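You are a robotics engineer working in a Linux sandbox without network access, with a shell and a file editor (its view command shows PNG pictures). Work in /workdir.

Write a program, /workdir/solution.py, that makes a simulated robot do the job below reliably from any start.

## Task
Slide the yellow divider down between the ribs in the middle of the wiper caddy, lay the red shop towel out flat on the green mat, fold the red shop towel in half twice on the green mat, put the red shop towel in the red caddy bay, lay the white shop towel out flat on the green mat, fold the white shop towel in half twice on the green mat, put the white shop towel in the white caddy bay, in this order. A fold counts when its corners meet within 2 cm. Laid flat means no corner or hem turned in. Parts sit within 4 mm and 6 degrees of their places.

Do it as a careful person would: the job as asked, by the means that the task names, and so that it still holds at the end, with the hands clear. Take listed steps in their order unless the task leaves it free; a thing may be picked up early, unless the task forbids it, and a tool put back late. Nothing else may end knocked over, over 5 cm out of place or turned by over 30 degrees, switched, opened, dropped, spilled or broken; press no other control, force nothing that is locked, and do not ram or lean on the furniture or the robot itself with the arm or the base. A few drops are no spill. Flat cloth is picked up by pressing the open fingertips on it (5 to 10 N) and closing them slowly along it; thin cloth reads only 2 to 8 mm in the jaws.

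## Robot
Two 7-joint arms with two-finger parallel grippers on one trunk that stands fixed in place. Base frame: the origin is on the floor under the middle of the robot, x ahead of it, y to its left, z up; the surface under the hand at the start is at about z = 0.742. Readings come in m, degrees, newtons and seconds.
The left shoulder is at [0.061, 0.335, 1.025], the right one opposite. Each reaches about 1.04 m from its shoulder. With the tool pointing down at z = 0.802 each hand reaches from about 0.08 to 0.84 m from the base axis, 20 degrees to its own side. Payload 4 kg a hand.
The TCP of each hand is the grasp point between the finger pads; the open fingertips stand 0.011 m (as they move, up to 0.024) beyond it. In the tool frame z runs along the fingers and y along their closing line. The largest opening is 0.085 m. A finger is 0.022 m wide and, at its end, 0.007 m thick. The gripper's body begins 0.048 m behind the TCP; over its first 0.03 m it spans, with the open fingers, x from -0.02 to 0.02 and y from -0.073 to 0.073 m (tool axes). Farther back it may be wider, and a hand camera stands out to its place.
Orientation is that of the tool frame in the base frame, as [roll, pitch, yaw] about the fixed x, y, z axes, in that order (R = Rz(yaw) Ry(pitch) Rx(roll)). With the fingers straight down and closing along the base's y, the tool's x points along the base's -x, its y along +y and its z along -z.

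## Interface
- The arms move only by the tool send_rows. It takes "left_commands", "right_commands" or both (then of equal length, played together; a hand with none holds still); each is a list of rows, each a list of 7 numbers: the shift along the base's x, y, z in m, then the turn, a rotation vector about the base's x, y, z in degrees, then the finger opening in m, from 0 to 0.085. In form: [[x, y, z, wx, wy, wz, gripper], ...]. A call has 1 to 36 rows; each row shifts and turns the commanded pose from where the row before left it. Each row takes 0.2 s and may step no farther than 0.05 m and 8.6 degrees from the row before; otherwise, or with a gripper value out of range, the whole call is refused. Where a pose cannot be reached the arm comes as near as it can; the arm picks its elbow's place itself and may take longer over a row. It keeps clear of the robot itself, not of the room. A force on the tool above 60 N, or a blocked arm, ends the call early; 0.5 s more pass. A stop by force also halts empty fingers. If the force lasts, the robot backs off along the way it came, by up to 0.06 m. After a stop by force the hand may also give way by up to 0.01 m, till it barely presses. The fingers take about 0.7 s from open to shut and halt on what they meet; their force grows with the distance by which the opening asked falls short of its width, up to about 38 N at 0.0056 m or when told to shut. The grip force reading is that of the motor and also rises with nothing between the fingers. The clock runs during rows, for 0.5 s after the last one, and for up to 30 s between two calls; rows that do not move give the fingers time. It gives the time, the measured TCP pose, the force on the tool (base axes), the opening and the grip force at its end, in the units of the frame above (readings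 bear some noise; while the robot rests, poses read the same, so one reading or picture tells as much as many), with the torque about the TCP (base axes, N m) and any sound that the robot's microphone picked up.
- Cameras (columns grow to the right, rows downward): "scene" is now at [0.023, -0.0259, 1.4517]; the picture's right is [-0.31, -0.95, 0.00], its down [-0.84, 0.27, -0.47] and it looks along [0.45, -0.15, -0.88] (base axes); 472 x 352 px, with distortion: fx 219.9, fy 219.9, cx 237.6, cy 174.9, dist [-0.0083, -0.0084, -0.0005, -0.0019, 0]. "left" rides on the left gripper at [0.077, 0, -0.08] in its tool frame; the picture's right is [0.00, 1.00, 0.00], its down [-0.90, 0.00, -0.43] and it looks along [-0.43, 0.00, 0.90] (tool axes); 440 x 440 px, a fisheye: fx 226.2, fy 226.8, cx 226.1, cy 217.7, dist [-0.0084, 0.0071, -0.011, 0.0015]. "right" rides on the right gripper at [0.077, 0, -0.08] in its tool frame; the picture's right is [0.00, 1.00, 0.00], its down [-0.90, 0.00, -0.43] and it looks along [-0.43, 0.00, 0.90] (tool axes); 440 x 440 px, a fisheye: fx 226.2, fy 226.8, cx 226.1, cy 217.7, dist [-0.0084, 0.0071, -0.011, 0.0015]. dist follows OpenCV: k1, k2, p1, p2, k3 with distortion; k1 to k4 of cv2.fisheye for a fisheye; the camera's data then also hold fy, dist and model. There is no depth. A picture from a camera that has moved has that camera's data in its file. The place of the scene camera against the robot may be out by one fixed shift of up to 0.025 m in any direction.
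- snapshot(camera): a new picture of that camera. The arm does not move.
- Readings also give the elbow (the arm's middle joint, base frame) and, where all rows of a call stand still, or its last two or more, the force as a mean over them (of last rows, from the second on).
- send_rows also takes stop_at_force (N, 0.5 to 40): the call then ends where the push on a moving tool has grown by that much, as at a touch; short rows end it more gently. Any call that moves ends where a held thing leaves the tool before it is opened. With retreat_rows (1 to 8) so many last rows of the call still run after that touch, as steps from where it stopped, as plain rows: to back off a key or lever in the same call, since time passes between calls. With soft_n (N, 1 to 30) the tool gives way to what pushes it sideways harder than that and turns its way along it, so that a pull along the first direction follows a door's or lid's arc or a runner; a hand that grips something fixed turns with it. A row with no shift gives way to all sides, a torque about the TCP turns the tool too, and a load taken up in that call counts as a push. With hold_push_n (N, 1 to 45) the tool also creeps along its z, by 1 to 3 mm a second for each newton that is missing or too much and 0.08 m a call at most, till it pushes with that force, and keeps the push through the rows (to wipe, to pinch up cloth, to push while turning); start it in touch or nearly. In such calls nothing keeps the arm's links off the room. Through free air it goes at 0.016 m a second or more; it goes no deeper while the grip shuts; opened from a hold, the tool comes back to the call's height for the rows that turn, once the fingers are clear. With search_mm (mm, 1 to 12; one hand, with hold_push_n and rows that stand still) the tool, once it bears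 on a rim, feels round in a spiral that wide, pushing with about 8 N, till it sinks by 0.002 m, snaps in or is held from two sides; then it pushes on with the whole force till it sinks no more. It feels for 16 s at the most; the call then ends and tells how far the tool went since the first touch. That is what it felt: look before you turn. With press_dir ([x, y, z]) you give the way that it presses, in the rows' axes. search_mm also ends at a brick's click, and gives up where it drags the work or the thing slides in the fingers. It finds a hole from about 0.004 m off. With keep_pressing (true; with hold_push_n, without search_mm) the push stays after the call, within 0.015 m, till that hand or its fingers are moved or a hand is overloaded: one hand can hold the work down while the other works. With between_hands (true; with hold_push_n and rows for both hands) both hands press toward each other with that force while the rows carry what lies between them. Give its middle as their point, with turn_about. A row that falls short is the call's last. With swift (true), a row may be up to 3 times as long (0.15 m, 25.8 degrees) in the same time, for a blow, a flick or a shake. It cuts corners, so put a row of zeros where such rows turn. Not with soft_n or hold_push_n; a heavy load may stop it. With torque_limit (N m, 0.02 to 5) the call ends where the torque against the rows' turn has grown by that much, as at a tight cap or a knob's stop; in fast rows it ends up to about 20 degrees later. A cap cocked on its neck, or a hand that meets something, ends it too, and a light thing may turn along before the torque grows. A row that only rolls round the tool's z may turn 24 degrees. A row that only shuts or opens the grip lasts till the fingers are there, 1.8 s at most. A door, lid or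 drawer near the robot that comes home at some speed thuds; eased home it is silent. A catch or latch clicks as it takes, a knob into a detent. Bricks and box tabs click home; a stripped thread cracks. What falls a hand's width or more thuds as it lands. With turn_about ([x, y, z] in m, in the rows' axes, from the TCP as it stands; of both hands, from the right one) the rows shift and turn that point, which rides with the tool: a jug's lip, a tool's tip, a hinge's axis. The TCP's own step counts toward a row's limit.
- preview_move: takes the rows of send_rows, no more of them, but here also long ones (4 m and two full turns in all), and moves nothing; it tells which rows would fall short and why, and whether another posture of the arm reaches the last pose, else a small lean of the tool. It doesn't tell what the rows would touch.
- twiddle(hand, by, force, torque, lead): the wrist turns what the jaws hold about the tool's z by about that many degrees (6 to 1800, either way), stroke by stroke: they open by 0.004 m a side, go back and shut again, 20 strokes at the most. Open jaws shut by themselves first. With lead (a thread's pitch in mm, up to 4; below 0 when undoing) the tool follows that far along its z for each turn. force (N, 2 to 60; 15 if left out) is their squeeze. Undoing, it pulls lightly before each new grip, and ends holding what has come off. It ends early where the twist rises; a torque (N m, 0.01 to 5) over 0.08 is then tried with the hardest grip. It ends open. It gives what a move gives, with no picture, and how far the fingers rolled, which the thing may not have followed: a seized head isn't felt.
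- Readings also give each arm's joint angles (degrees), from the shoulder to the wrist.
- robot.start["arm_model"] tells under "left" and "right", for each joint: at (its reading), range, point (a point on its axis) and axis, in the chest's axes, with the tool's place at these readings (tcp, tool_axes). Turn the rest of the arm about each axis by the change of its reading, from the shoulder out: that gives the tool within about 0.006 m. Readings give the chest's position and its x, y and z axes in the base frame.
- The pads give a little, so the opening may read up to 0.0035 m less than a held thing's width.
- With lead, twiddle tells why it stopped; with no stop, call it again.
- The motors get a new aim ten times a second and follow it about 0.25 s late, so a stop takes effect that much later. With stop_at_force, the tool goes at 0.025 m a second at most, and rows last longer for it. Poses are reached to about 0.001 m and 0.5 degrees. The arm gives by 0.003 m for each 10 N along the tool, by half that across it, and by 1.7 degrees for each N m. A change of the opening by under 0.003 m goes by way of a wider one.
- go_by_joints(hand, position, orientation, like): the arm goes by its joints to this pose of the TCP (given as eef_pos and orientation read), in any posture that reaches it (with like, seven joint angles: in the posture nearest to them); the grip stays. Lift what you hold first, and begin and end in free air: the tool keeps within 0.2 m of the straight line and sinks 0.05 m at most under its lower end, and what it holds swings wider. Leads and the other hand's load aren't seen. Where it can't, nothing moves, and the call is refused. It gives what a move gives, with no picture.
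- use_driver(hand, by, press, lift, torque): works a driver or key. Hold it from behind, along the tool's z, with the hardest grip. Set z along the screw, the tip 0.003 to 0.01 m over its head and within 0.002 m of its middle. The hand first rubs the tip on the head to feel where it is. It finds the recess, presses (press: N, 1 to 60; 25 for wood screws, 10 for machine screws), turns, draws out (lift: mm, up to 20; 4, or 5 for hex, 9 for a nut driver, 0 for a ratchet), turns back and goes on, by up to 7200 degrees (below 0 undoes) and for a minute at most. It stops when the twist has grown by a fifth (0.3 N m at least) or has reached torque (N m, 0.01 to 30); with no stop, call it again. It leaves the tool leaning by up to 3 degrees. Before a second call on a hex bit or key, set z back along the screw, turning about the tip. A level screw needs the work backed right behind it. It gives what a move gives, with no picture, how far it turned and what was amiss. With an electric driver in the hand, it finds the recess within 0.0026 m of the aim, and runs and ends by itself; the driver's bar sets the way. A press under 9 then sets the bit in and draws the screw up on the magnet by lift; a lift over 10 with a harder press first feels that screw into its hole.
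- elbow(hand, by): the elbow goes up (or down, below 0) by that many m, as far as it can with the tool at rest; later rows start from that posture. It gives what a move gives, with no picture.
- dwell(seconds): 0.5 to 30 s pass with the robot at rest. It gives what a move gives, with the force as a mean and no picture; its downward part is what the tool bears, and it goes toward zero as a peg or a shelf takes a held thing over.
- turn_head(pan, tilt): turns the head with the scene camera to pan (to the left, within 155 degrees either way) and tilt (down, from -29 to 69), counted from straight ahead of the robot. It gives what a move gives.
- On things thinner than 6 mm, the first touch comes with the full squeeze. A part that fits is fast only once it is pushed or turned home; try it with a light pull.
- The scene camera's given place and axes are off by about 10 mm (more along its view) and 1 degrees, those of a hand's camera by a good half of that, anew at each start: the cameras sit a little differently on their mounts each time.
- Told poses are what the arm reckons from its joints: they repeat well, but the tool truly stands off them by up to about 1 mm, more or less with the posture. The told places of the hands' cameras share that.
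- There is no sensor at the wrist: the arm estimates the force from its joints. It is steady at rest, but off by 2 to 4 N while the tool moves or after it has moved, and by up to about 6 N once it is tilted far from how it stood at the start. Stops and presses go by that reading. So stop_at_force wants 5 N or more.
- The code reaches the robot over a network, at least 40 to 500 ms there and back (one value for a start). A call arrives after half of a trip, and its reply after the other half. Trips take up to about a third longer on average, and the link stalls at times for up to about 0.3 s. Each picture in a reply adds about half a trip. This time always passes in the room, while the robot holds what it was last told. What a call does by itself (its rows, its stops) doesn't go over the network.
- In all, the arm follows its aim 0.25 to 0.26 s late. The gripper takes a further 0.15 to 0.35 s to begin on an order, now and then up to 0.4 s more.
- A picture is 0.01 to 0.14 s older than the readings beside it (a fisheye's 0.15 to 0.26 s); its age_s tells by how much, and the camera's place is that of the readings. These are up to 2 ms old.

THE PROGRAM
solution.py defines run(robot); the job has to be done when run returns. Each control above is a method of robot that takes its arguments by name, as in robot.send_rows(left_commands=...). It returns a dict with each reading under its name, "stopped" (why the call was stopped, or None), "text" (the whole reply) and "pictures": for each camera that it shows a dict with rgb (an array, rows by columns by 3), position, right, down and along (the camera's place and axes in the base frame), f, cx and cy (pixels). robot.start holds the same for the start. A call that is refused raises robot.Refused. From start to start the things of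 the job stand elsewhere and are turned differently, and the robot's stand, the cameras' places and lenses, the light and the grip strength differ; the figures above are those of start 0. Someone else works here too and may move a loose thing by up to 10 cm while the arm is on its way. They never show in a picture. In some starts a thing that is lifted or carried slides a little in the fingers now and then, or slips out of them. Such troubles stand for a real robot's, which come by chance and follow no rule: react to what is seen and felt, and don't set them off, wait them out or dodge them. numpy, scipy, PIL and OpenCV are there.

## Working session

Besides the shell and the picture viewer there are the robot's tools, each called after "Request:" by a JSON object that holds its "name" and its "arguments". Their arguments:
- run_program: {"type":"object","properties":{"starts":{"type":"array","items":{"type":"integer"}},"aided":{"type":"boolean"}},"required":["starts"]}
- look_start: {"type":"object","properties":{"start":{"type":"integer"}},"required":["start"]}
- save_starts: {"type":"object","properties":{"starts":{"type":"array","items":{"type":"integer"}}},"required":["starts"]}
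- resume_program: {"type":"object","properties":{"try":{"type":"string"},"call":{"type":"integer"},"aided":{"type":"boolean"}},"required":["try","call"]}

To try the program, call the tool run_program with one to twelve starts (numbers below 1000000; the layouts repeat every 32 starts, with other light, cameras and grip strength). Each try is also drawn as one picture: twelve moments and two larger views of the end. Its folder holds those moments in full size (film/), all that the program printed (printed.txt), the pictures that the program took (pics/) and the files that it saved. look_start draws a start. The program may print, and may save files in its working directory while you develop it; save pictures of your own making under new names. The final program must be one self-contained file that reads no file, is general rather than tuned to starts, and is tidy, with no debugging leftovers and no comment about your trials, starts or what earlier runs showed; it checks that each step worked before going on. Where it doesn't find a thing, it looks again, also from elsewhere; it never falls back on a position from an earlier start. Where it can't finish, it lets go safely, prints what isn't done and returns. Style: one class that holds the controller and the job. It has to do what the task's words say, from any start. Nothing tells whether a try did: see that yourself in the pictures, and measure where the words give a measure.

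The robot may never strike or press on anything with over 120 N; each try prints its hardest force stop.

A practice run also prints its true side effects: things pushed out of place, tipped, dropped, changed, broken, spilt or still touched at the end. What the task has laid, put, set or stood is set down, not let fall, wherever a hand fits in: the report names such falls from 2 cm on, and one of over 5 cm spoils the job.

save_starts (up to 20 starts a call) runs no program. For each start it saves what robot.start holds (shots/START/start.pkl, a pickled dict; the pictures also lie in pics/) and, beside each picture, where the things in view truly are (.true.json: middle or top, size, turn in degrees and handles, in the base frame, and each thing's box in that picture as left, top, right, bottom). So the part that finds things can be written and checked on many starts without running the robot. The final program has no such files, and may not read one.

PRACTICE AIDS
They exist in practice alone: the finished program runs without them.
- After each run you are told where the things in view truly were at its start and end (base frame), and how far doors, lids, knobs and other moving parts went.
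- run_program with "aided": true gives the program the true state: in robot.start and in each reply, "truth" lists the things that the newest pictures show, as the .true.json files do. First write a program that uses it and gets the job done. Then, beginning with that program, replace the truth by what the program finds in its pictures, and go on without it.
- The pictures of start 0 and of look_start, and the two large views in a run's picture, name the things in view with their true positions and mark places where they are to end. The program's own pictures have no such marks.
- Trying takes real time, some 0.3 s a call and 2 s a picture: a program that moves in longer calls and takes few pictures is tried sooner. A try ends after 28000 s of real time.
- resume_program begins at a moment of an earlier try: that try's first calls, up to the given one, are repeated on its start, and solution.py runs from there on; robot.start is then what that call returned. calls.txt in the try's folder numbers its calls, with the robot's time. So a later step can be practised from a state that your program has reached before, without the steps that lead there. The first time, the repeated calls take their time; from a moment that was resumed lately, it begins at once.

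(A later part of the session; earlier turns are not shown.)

```bash
cd /workdir; wc -l src/*.py; cat src/00_head.py src/10_motion.py
```

```text
   91 src/00_head.py
  184 src/10_motion.py
  153 src/20_camera.py
   90 src/30_mat.py
  116 src/40_divider.py
  245 src/41_divider.py
   86 src/50_towel.py
  311 src/60_spread.py
  144 src/70_fold.py
   56 src/80_job.py
    4 src/90_run.py
 1480 total
"""Fits the divider into the wiper caddy, then spreads, folds and stows both shop towels."""
import itertools

import cv2
import numpy as np
from scipy.ndimage import gaussian_filter1d
from scipy.optimize import least_squares
from scipy.spatial.transform import Rotation

HANDS = ("left", "right")
SIDE = {"left": 1.0, "right": -1.0}
OTHER = {"left": "right", "right": "left"}

# The robot (m). A pose is [x, y, z, yaw, lean x, lean y, opening]: the yaw turns the hand that
# points straight down, and the lean (degrees) tips its wrist toward +x or +y.
SHOULDER = np.array([0.06, 0.33, 1.025])
WRIST_TO_TCP = 0.31
WRIST_RANGE = (0.275, 0.718)
POINTING_DOWN = Rotation.from_euler("xyz", [180, 0, 180], degrees=True)
PARKED_JOINTS = [-30.0, 21.0, 0.0, 87.0, 0.0, 72.0, 120.0]
DOWN = [0.0, 0.0, -1.0]
OPEN = 0.085
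FINGERTIP = 0.024
FINGER_WIDTH = 0.022

# The things (m).
MAT_Z = 0.742
TABLE_Z = MAT_Z - 0.002
TRAVEL_Z = MAT_Z + 0.13
MAT_SIZE = np.array([0.365, 0.4])
TOWEL_SIDE = 0.298
TOUCH_Z = MAT_Z + FINGERTIP + 0.003
PINCH_GAP = 0.045
TAIL = 0.014
LANDING = (30.0, 0.004)
TAUT = 0.004
# How each fold's line is held: the jaws' opening, and for the left and the right hand the distance
# from the towel's edge and the lean away from the other hand; the hands' turn against the line.
FIRST_FOLD = {"gap": 0.045, "insets": (0.014, 0.014), "leans": (0.0, 0.0), "turns": (0.0, -180.0), "tilts": (0.0, 0.0)}
SECOND_FOLD = {"gap": 0.043, "insets": (0.016, 0.01), "leans": (18.0, 6.0), "turns": (-180.0, -360.0), "tilts": (-8.0, 0.0)}
FIRST_SHIFT = 0.002
HEM_PULL = 0.018
HEM_SHIFT = 0.002
JAMMED = 0.005
HEM_GAP = 0.06
HEM_INSET = 0.014
HEM_PUSH = 8.0
STOW_TILT = 1.5
STOW_PUSH = 14.0
FOLD_DRAG = 0.03
FOLD_TILT = 30.0
STOW_GAP = 0.04
STOW_BEYOND = 0.007
STOW_ASIDE = 0.012
STOW_DRIFT = 1.1
SQUEEZE_STEP = 0.005
DIVIDER_SIZE = np.array([0.194, 0.006, 0.06])
DIVIDER_CORNERS = np.array(list(itertools.product((-0.5, 0.5), repeat=3))) * DIVIDER_SIZE
# How freely a fit shifts (m) and turns (degrees) the divider on its length, thickness and height.
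STANDING = np.array([0.03, 0.03, 0.0003, 0.2, 0.2, 10.0])
LOOSE = np.array([0.03, 0.03, 0.03, 30.0, 15.0, 15.0])
HELD = np.array([0.02, 0.003, 0.0001, 0.1, 0.05, 1.0])
SEATED = np.array([0.003, 0.0005, 0.02, 0.1, 3.0, 0.1])
CADDY_FLOOR_Z = TABLE_Z + 0.004
CADDY_RIM_Z = TABLE_Z + 0.045
SEATED_Z = CADDY_FLOOR_Z + DIVIDER_SIZE[2] / 2
CADDY_SIZE = np.array([0.4, 0.204])
BAY_OFFSET = 0.1
LABEL_SIZE = np.array([0.165, 0.17])

# Colours as log(R/G) and log(B/G), counted from the table top's.
TABLE_TINT = np.array([0.2, -0.28])
TINTS = (("table", (0.0, 0.0)), ("green", (-0.57, 0.04)), ("red", (0.5, 0.22)),
         ("white", (-0.18, 0.26)), ("yellow", (0.03, -0.8)), ("yellow", (-0.17, -0.27)))


class TowelJob:
    """Moves the two arms, reads their cameras and does the job step by step.

    A step that goes wrong raises RuntimeError; the caller makes the hands safe and tries again.
    """

    def __init__(self, robot):
        self.robot = robot
        self.now = robot.start
        self.aim = {hand: self.measured(hand, 0.0, OPEN) for hand in HANDS}
        self.mount_error = {hand: np.zeros(6) for hand in HANDS}
        self.survey = []
        self.mat = None
        self.caddy = None

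    # ------------------------------------------------------------------ poses

    @staticmethod
    def rotation(pose):
        lean = Rotation.from_rotvec([-pose[5], pose[4], 0.0], degrees=True)
        return lean * Rotation.from_euler("z", pose[3], degrees=True) * POINTING_DOWN

    @staticmethod
    def unit(degrees):
        return np.array([np.cos(np.radians(degrees)), np.sin(np.radians(degrees))])

    @staticmethod
    def bearing(vector):
        return float(np.degrees(np.arctan2(vector[1], vector[0])))

    @staticmethod
    def nearest_turn(angle, to, period=360.0):
        return angle + period * np.round((to - angle) / period)

    @staticmethod
    def altered(pose, by=(0.0, 0.0, 0.0), z=None, gap=None):
        pose = np.array(pose, float)
        pose[:len(by)] += by
        if z is not None:
            pose[2] = z
        if gap is not None:
            pose[6] = gap
        return pose

    def pose_of(self, at, rotation, near_yaw, gap):
        up = -rotation.apply([0.0, 0.0, 1.0])
        lean = np.degrees(np.arccos(np.clip(up[2], -1, 1))) * up[:2] / (np.hypot(*up[:2]) + 1e-12)
        pose = np.r_[at, 0.0, lean, gap]
        yaw = (self.rotation(pose).inv() * rotation).as_rotvec(degrees=True)[2]
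        pose[3] = self.nearest_turn(-yaw, near_yaw)
        return pose

    def measured(self, hand, near_yaw=None, gap=None):
        rotation = Rotation.from_euler("xyz", self.now[hand + "_orientation"], degrees=True)
        if near_yaw is None:
            near_yaw, gap = self.aim[hand][3], self.aim[hand][6]
        return self.pose_of(self.now[hand + "_eef_pos"], rotation, near_yaw, gap)

    @staticmethod
    def tipping(axis):
        """The least rotation that takes the vertical onto the line of this axis."""
        hinge = np.cross([0.0, 0.0, np.sign(axis[2])], axis)
        return Rotation.from_rotvec(hinge / np.sinc(np.arccos(min(abs(axis[2]), 1.0)) / np.pi))

    def turned(self, pose, turn, about):
        return self.pose_of(about + turn.apply(pose[:3] - about), turn * self.rotation(pose), pose[3], pose[6])

    def backed_off(self, pose, distance):
        return self.altered(pose, by=self.rotation(pose).apply([0.0, 0.0, -distance]))

    def shortfall(self, hand, pose):
        """The shift that brings the wrist of this pose into the range that the arm serves."""
        arm = pose[:3] - self.rotation(pose).apply([0.0, 0.0, WRIST_TO_TCP]) - SHOULDER * [1.0, SIDE[hand], 1.0]
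        length = np.linalg.norm(arm)
        return arm * (np.clip(length, *WRIST_RANGE) / length - 1.0)

    def overreach(self, hand, pose):
        return np.linalg.norm(self.shortfall(hand, pose))

    def within_reach(self, hand, pose):
        shift = self.shortfall(hand, pose)
        return self.altered(pose, by=shift * max(1.0 - 0.006 / (np.linalg.norm(shift) + 1e-9), 0.0))

    def reach(self, hand, at, yaw, gap, lean=(0.0, 0.0), pivot=FINGERTIP):
        """An upright hand at `at`, leaned as far as it takes about a point `pivot` below its TCP."""
        inward = SHOULDER[:2] * [1.0, SIDE[hand]] - np.asarray(at[:2])
        inward /= np.linalg.norm(inward)
        poses = []
        for more in sorted(range(-20, 46), key=abs):
            pose = np.r_[at, yaw, lean + more * inward, gap]
            pose[:3] -= self.rotation(pose).apply([0.0, 0.0, pivot]) + [0.0, 0.0, pivot]
            if not self.overreach(hand, pose):
                return pose
            poses.append(pose)
        return min(poses, key=lambda pose: self.overreach(hand, pose))

    def gap(self, hand):
        return self.now[hand + "_finger_gap"]

    def force(self, hand):
        return np.array(self.now[hand + "_wrist_force"])

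    # ------------------------------------------------------------------ moving

    def plan(self, legs):
        """Cuts legs into rows of poses. A leg holds a pose for each hand that moves, and may hold
        `step` (m a row), `rows` (the least number) and `ramp` (the opening changes gradually)."""
        hands = [hand for hand in HANDS if any(hand in leg for leg in legs)]
        tracks = {hand: [self.aim[hand]] for hand in hands}
        for leg in legs:
            ends = {hand: (tracks[hand][-1], leg.get(hand, tracks[hand][-1])) for hand in hands}
            count = leg.get("rows", 1)
            for start, end in ends.values():
                turn = abs(end[3] - start[3]) + np.linalg.norm(end[4:6] - start[4:6])
                count = max(count, np.linalg.norm(end[:3] - start[:3]) / leg.get("step", 0.042),
                            turn / 8.2)
            count = int(np.ceil(count))
            for hand, (start, end) in ends.items():
                for pose in np.linspace(start, end, count + 1)[1:]:
                    pose = self.within_reach(hand, pose) if hand in leg else pose
                    tracks[hand].append(pose if leg.get("ramp") else self.altered(pose, gap=end[6]))
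        return tracks

    def rows_of(self, track):
        return [[*map(float, end[:3] - start[:3]),
                 *map(float, (self.rotation(end) * self.rotation(start).inv()).as_rotvec(degrees=True)),
                 float(np.clip(end[6], 0.0, OPEN))] for start, end in zip(track, track[1:])]

    def attempt(self, *legs, **options):
        """Plays the legs, and tells whether they were played to their end."""
        tracks = self.plan(legs)
        for first in range(0, len(next(iter(tracks.values()))) - 1, 36):
            parts = {hand: track[first:first + 37] for hand, track in tracks.items()}
            rows = {hand + "_commands": self.rows_of(part) for hand, part in parts.items()}
            self.now = self.robot.send_rows(**rows, **options)
            cut = bool(self.now["stopped"]) or "out of reach" in self.now["text"]
            for hand, part in parts.items():
                self.follow(hand, part, cut, "hold_push_n" in options)
            if cut:
                return False
        return True

    def follow(self, hand, track, cut, pushed):
        """Keeps the aim in step with the robot's own commanded pose."""
        if cut:
            here = np.array(self.now[hand + "_eef_pos"])
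            rotation = Rotation.from_euler("xyz", self.now[hand + "_orientation"], degrees=True)
            reached = min(track, key=lambda pose: np.linalg.norm(pose[:3] - here)
                          + 0.1 * (self.rotation(pose) * rotation.inv()).magnitude())
            self.aim[hand] = self.measured(hand, reached[3], reached[6])
            return
        self.aim[hand] = track[-1].copy()
        actual = self.measured(hand)
        if pushed:
            self.aim[hand][2] = actual[2] - 0.0008 * self.force(hand)[2]
        elif np.linalg.norm(self.force(hand)) < 3.5:
            if np.linalg.norm(actual[:3] - self.aim[hand][:3]) > 0.002:
                self.aim[hand][:3] = actual[:3]
            if np.linalg.norm(actual[3:6] - self.aim[hand][3:6]) > 0.8:
                self.aim[hand][3:6] = actual[3:6]

    def move(self, *legs, **options):
        if not self.attempt(*legs, **options):
            raise RuntimeError(self.now["stopped"] or "a pose was out of reach")

    def parking(self, hand):
        """A pose out of the other arm's way."""
        return self.reach(hand, [0.45, 0.55 * SIDE[hand], MAT_Z + 0.27], 90.0 * SIDE[hand], OPEN)

    def unwind(self, hand):
        """Parks the hand by way of its joints, which brings the arm into its roomiest posture."""
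        pose = self.parking(hand)
        orientation = self.rotation(pose).as_euler("xyz", degrees=True)
        try:
            self.now = self.robot.go_by_joints(hand=hand, position=pose[:3].tolist(),
                                               orientation=orientation.tolist(), like=PARKED_JOINTS)
        except self.robot.Refused:
            return
        self.aim[hand] = self.measured(hand, pose[3], self.aim[hand][6])

    def fly(self, settle=0, **goals):
        """Takes empty hands to their goals, rising clear of the things on the table first."""
        for last in (False, True):
            low = [hand for hand in goals if self.aim[hand][2] < TRAVEL_Z - 0.01]
            legs = [{hand: self.altered(self.aim[hand], z=TRAVEL_Z) for hand in low}] if low else []
            legs.append({hand: self.altered(goal, z=max(goal[2], TRAVEL_Z)) for hand, goal in goals.items()})
            if any(goal[2] < TRAVEL_Z for goal in goals.values()):
                legs.append({**goals, "step": 0.03})
            if settle:
                legs.append({**goals, "rows": settle})
            if self.attempt(*legs):
                return
            if last or self.now["stopped"]:
                raise RuntimeError(self.now["stopped"] or "a pose was out of reach")
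            self.attempt({hand: self.altered(self.aim[hand], z=max(self.aim[hand][2], TRAVEL_Z + 0.08))
                          for hand in goals})
            for hand in goals:
                self.unwind(hand)
```

```bash
cd /workdir; cat src/70_fold.py src/80_job.py src/90_run.py
```

```text
    # ------------------------------------------------------------------ folding

    def is_folded(self, outline, times):
        """Whether the outline is that of the towel folded neatly so many times on the mat."""
        if times == 0:
            return self.unevenness(outline) < 1.3
        size = np.sort(self.box_of(outline)[1])
        share = self.area_of(outline) * 2 ** times / TOWEL_SIDE ** 2
        excess = size - TOWEL_SIDE * np.array([0.5, 1 / times])
        return excess.min() > -0.02 and excess.max() < 0.03 and 0.85 < share < 1.15 and self.overhang(outline) < 0.0

    def line_grasps(self, outline, ends, lying, hold):
        """The pinches at both ends of a fold's line, which has the bearing `lying`."""
        grasps = {}
        for hand, end, inset, lean, turn in zip(HANDS, ends, hold["insets"], hold["leans"], hold["turns"]):
            at = end + SIDE[hand] * (self.depth_in(outline, end) - inset) * self.unit(lying)
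            grasps[hand] = self.touching(hand, at, [lying + turn], hold["gap"], -lean)
        return grasps

    def halve(self, lying, crease, along, hold, deeper=0.0):
        """Lifts the towel by the line between both hands, which has the bearing `lying`, till its halves
        hang together; trails them over the mat so that the line lands at `crease`, bearing `along`.
        The right hand's pleat may be `deeper` than the left one's."""
        start = np.mean([self.tip_of(self.aim[hand])[:2] for hand in HANDS], axis=0)
        half = np.linalg.norm(self.tip_of(self.aim["left"]) - self.tip_of(self.aim["right"])) / 2 + TAUT
        pleat = hold["gap"] / 2 + deeper
        drop = TOWEL_SIDE / 2 - pleat

        def poses(middle, line, height, tilt=0.0, gap=0.0):
            ahead, (up, on) = self.unit(line + 90), deeper * self.unit(90 * tilt / FOLD_TILT)
            places = (np.r_[middle + half * self.unit(line) + on * ahead, up], np.r_[middle - half * self.unit(line), 0.0])
            return {hand: self.reach(hand, place + [0.0, 0.0, TOUCH_Z + height + 0.0002 * lean], line + turn, gap,
                                     (tilt if tilt else rise) * ahead + SIDE[hand] * lean * self.unit(line))
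                    for hand, place, lean, turn, rise in zip(HANDS, places, hold["leans"], hold["turns"], hold["tilts"])}

        def trailing(behind, *rest):
            return poses(crease - (behind + pleat) * self.unit(along + 90), along, *rest)

        self.attempt({**poses(start, lying, 0.04), "step": 0.012}, {**poses(start, lying, drop + 0.015), "step": 0.02})
        self.carry({**trailing(FOLD_DRAG + drop + 0.08, drop + 0.028), "step": 0.025}, {"rows": 3})
        self.carry({**trailing(FOLD_DRAG + drop + 0.01, drop - 0.008), "step": 0.015},
                   {**trailing(FOLD_DRAG + drop / 2, drop / 2 + 0.003, FOLD_TILT / 2), "step": 0.015},
                   {**trailing(FOLD_DRAG + 0.015, 0.025, FOLD_TILT), "step": 0.015},
                   {**trailing(0.015, 0.012, FOLD_TILT), "step": 0.012}, {**trailing(0.0, 0.006, FOLD_TILT), "step": 0.01})
        self.let_go({**trailing(0.0, 0.009, FOLD_TILT, 0.021), "rows": 3, "ramp": True},
                    {**trailing(-0.028 - 0.6 * deeper, 0.042 + 0.8 * deeper, FOLD_TILT, 0.021), "step": 0.01})
        self.move(self.raised(HANDS, 0.07))
        self.fly(left=self.parking("left"))
        return crease - TOWEL_SIDE / 4 * self.unit(along + 90)

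    def fold_once(self, colour, outline):
        """Halves the flat towel into a strip that runs from left to right, hems away from the robot."""
        far_left, near_left, near_right, far_right = self.corners_of(outline)
        crease = self.on_mat(np.clip(0.462 - self.mat[0], -0.142, 0.0), np.clip(-0.04 - self.mat[1], -0.02, 0.02))
        share = 0.5 + FIRST_SHIFT / TOWEL_SIDE
        ends = near_left + share * (far_left - near_left), near_right + share * (far_right - near_right)
        lying = self.bearing(ends[0] - ends[1])
        self.pinch(colour, outline, self.line_grasps(outline, ends, lying, FIRST_FOLD))
        return self.locate_towel(colour, self.halve(lying, crease, self.mat[2] + 90, FIRST_FOLD), 0.3)

    def middle_line(self, outline):
        """The middles of a strip's crease and of its hems, also where it lies askew."""
        middle, size, turn = self.box_of(outline, 180.0)
        axes = np.array([self.unit(turn), self.unit(turn + 90)])
        deep, sideways = axes @ (outline - middle).T
        edges = [(np.abs(deep) < 0.06) & (side * sideways > 0.1) for side in (1, -1)]
        line = np.mean([np.polyfit(deep[edge], sideways[edge], 1) for edge in edges], axis=0)
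        return [middle + np.array([end, np.polyval(line, end)]) @ axes for end in (size[0] / 2, -size[0] / 2)]

    def hems_from_above(self, colour, near, lying):
        """Seen from the right hand: the point midway between the strip's hem corners, as far in as the
        hems have gone back where the fingers will stand, and the distance of those corners."""
        sideways, deep = np.meshgrid(np.arange(-0.18, 0.18, 0.001), np.arange(-0.03, 0.07, 0.001))
        places = near + sideways[..., None] * self.unit(lying + 90) + deep[..., None] * self.unit(lying)
        rgb, _ = self.sample(self.shoot("right"), np.dstack([places, np.full(deep.shape, MAT_Z + 0.002)]))
        cloth = np.any([np.zeros(deep.shape), *self.patches(self.mask_of(rgb, colour), 500)], axis=0)
        if cloth.mean() < 0.2:
            raise RuntimeError(f"the {colour} towel's hems were not where they should be")
        corners = [places[cloth][np.argmax((side * sideways - 0.6 * deep)[cloth])] for side in (1, -1)]
        middle = np.mean(corners, axis=0) + HEM_SHIFT * self.unit(lying + 90)
        lying = self.bearing(self.tip_of(self.aim["left"])[:2] - middle)
        offsets = places[cloth] - middle
        back = max(np.min(offsets[np.abs(offsets @ self.unit(lying + 90) - side * HEM_GAP / 2) < 0.003] @ self.unit(lying), initial=0.04)
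                   for side in (1, -1))
        return middle + back * self.unit(lying), np.linalg.norm(corners[0] - corners[1])

    def fold_again(self, colour, outline):
        """Halves the strip into a square whose new crease faces the caddy. A flat lower layer would
        slip under the pinch at the hems, so a pull at the old crease first makes both layers buckle there."""
        crease = self.on_mat(np.clip(0.537 - self.mat[0], -0.08, 0.08), np.clip(-0.132 - self.mat[1], -0.152, 0.023))
        ends = self.middle_line(outline)
        hem, lying = ends[1], self.nearest_turn(self.bearing(ends[0] - ends[1]), 180.0)
        grasps = self.line_grasps(outline, ends, lying, SECOND_FOLD)
        hover = self.altered(grasps["right"], by=[0.0, 0.0, 0.05], gap=HEM_GAP)
        self.set_on(colour, outline, {"left": grasps["left"]}, {"right": hover})
        self.squeeze(["left"], 10.0)
        self.carry(*({"left": self.altered(self.aim["left"], by=[*(pull * self.unit(lying)), 0.006]), "step": 0.005}
                     for pull in (0.009, HEM_PULL)), {"rows": 1})
        for last in (False, True):
            hem, span = self.hems_from_above(colour, hem, lying)
            lying = self.nearest_turn(self.bearing(self.tip_of(self.aim["left"])[:2] - hem), 180.0)
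            grasp = self.touching("right", hem + HEM_INSET * self.unit(lying), [lying - 360], HEM_GAP, -SECOND_FOLD["leans"][1])
            self.move({"right": self.altered(grasp, by=[0.0, 0.0, 0.03])}, {"right": self.altered(grasp, by=[0.0, 0.0, 0.012])},
                      {"right": grasp, "step": 0.006})
            self.squeeze(["right"], HEM_PUSH)
            if last or self.gap("right") < JAMMED:
                break
            self.let_go({**self.raised(["right"], 0.004, 0.03), "rows": 2}, {"right": hover, "step": 0.02})
        deeper = (TOWEL_SIDE - span + HEM_GAP - SECOND_FOLD["gap"]) / 2
        return self.locate_towel(colour, self.halve(lying, crease, self.mat[2] + 180, SECOND_FOLD, deeper), 0.22)

    # ------------------------------------------------------------------ stowing

    def bay(self, colour):
        return self.caddy[:2] + BAY_OFFSET * (1 if colour == "red" else -1) * self.unit(self.caddy[2])

    def stow(self, colour, outline):
        """Lifts the folded towel by its last crease and trails it over the rim into its bay."""
        middle, size, way = self.box_of(outline, self.mat[2] - 90)
        out = self.unit(way)
        edge = middle + size[0] / 2 * out + STOW_ASIDE * self.unit(way + 90)
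        edge += self.depth_in(outline, edge) * out
        grasp = self.touching("right", edge - (STOW_GAP / 2 - STOW_BEYOND) * out, [way - 90], STOW_GAP, tilt=STOW_TILT * out)
        self.pinch(colour, outline, {"right": grasp}, STOW_PUSH, -STOW_DRIFT * (STOW_GAP / 2 - 0.003) * out)
        start = self.tip_of(self.aim["right"])[:2]
        ahead, aside = (start - middle) @ out, (start - middle) @ self.unit(way + 90)

        def pose(at, heading, height, gap=0.0):
            return {"right": self.reach("right", [*at, TOUCH_Z + height], heading - 90, gap)}

        def at_bay(behind, *rest):
            heading = self.nearest_turn(self.caddy[2], -90.0, 90)
            return pose(self.bay(colour) + (ahead - behind) * self.unit(heading) + aside * self.unit(heading + 90), heading, *rest)

        self.carry({**pose(start - 0.005 * out, way, 0.04), "step": 0.012},
                   {**pose(start - 0.04 * out, way, 0.11), "step": 0.02},
                   {**pose(start - 0.06 * out, way, 0.16), "step": 0.02})
        self.carry({**at_bay(0.19, 0.16), "step": 0.02}, {"rows": 2})
        self.carry({**at_bay(0.14, 0.13), "step": 0.012}, {**at_bay(0.07, 0.08), "step": 0.012},
                   {**at_bay(0.0, 0.04), "step": 0.012}, {**at_bay(-0.02, 0.012), "step": 0.008},
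                   {**at_bay(-0.014, 0.006), "step": 0.008})
        self.let_go({**at_bay(-0.016, 0.006, 0.022), "rows": 5, "ramp": True}, {**at_bay(-0.016, 0.06, 0.022), "step": 0.01})
        self.look("right", self.looking_at("right", self.bay(colour), 0.22))

    # ------------------------------------------------------------------ the job

    def get_bearings(self):
        self.find_mat()
        for hand in HANDS:
            self.unwind(hand)
        for hand in HANDS:
            self.calibrate(hand)

    def put_away(self, colour):
        """Spreads, folds and stows a towel. A failed step is repeated if it left the towel as it
        was; otherwise the towel is spread again."""
        steps = (self.spread, self.fold_once, self.fold_again, self.stow)
        outline, done = self.locate_towel(colour), 0
        for _ in range(20):
            try:
                if done == 3:
                    self.locate_caddy()
                result = steps[done](colour, outline)
                if done == 3:
                    return
                outline, done = result, done + 1
            except RuntimeError as trouble:
                print(f"Taking up the {colour} towel again: {trouble}")
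                self.give_up_cloth()
                outline = self.locate_towel(colour, outline.mean(axis=0))
            if done and not self.is_folded(outline, done - 1):
                done = 0
        raise RuntimeError(f"the {colour} towel did not come out neatly folded")

    def withdraw(self):
        """Lets go of what the hands hold and takes them clear of the work."""
        if self.mat is not None:
            self.give_up_cloth()
        try:
            self.fly(**{hand: self.parking(hand) for hand in HANDS})
        except RuntimeError as trouble:
            print(f"The hands could not be parked: {trouble}")

    def work(self):
        parts = [("finding the mat", self.get_bearings), ("fitting the divider", self.insert_divider),
                 ("spreading, folding and stowing the red towel", lambda: self.put_away("red")),
                 ("spreading, folding and stowing the white towel", lambda: self.put_away("white"))]
        failures = 0
        while parts and failures < 6:
            name, part = parts[0]
            try:
                part()
                parts, failures = parts[1:], 0
            except (RuntimeError, self.robot.Refused) as trouble:
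                print(f"Trouble with {name}: {trouble}")
                failures += 1
                self.withdraw()
        self.withdraw()
        print("Not done: " + "; ".join(name for name, _ in parts) if parts else "The job is done.")


def run(robot):
    TowelJob(robot).work()
```

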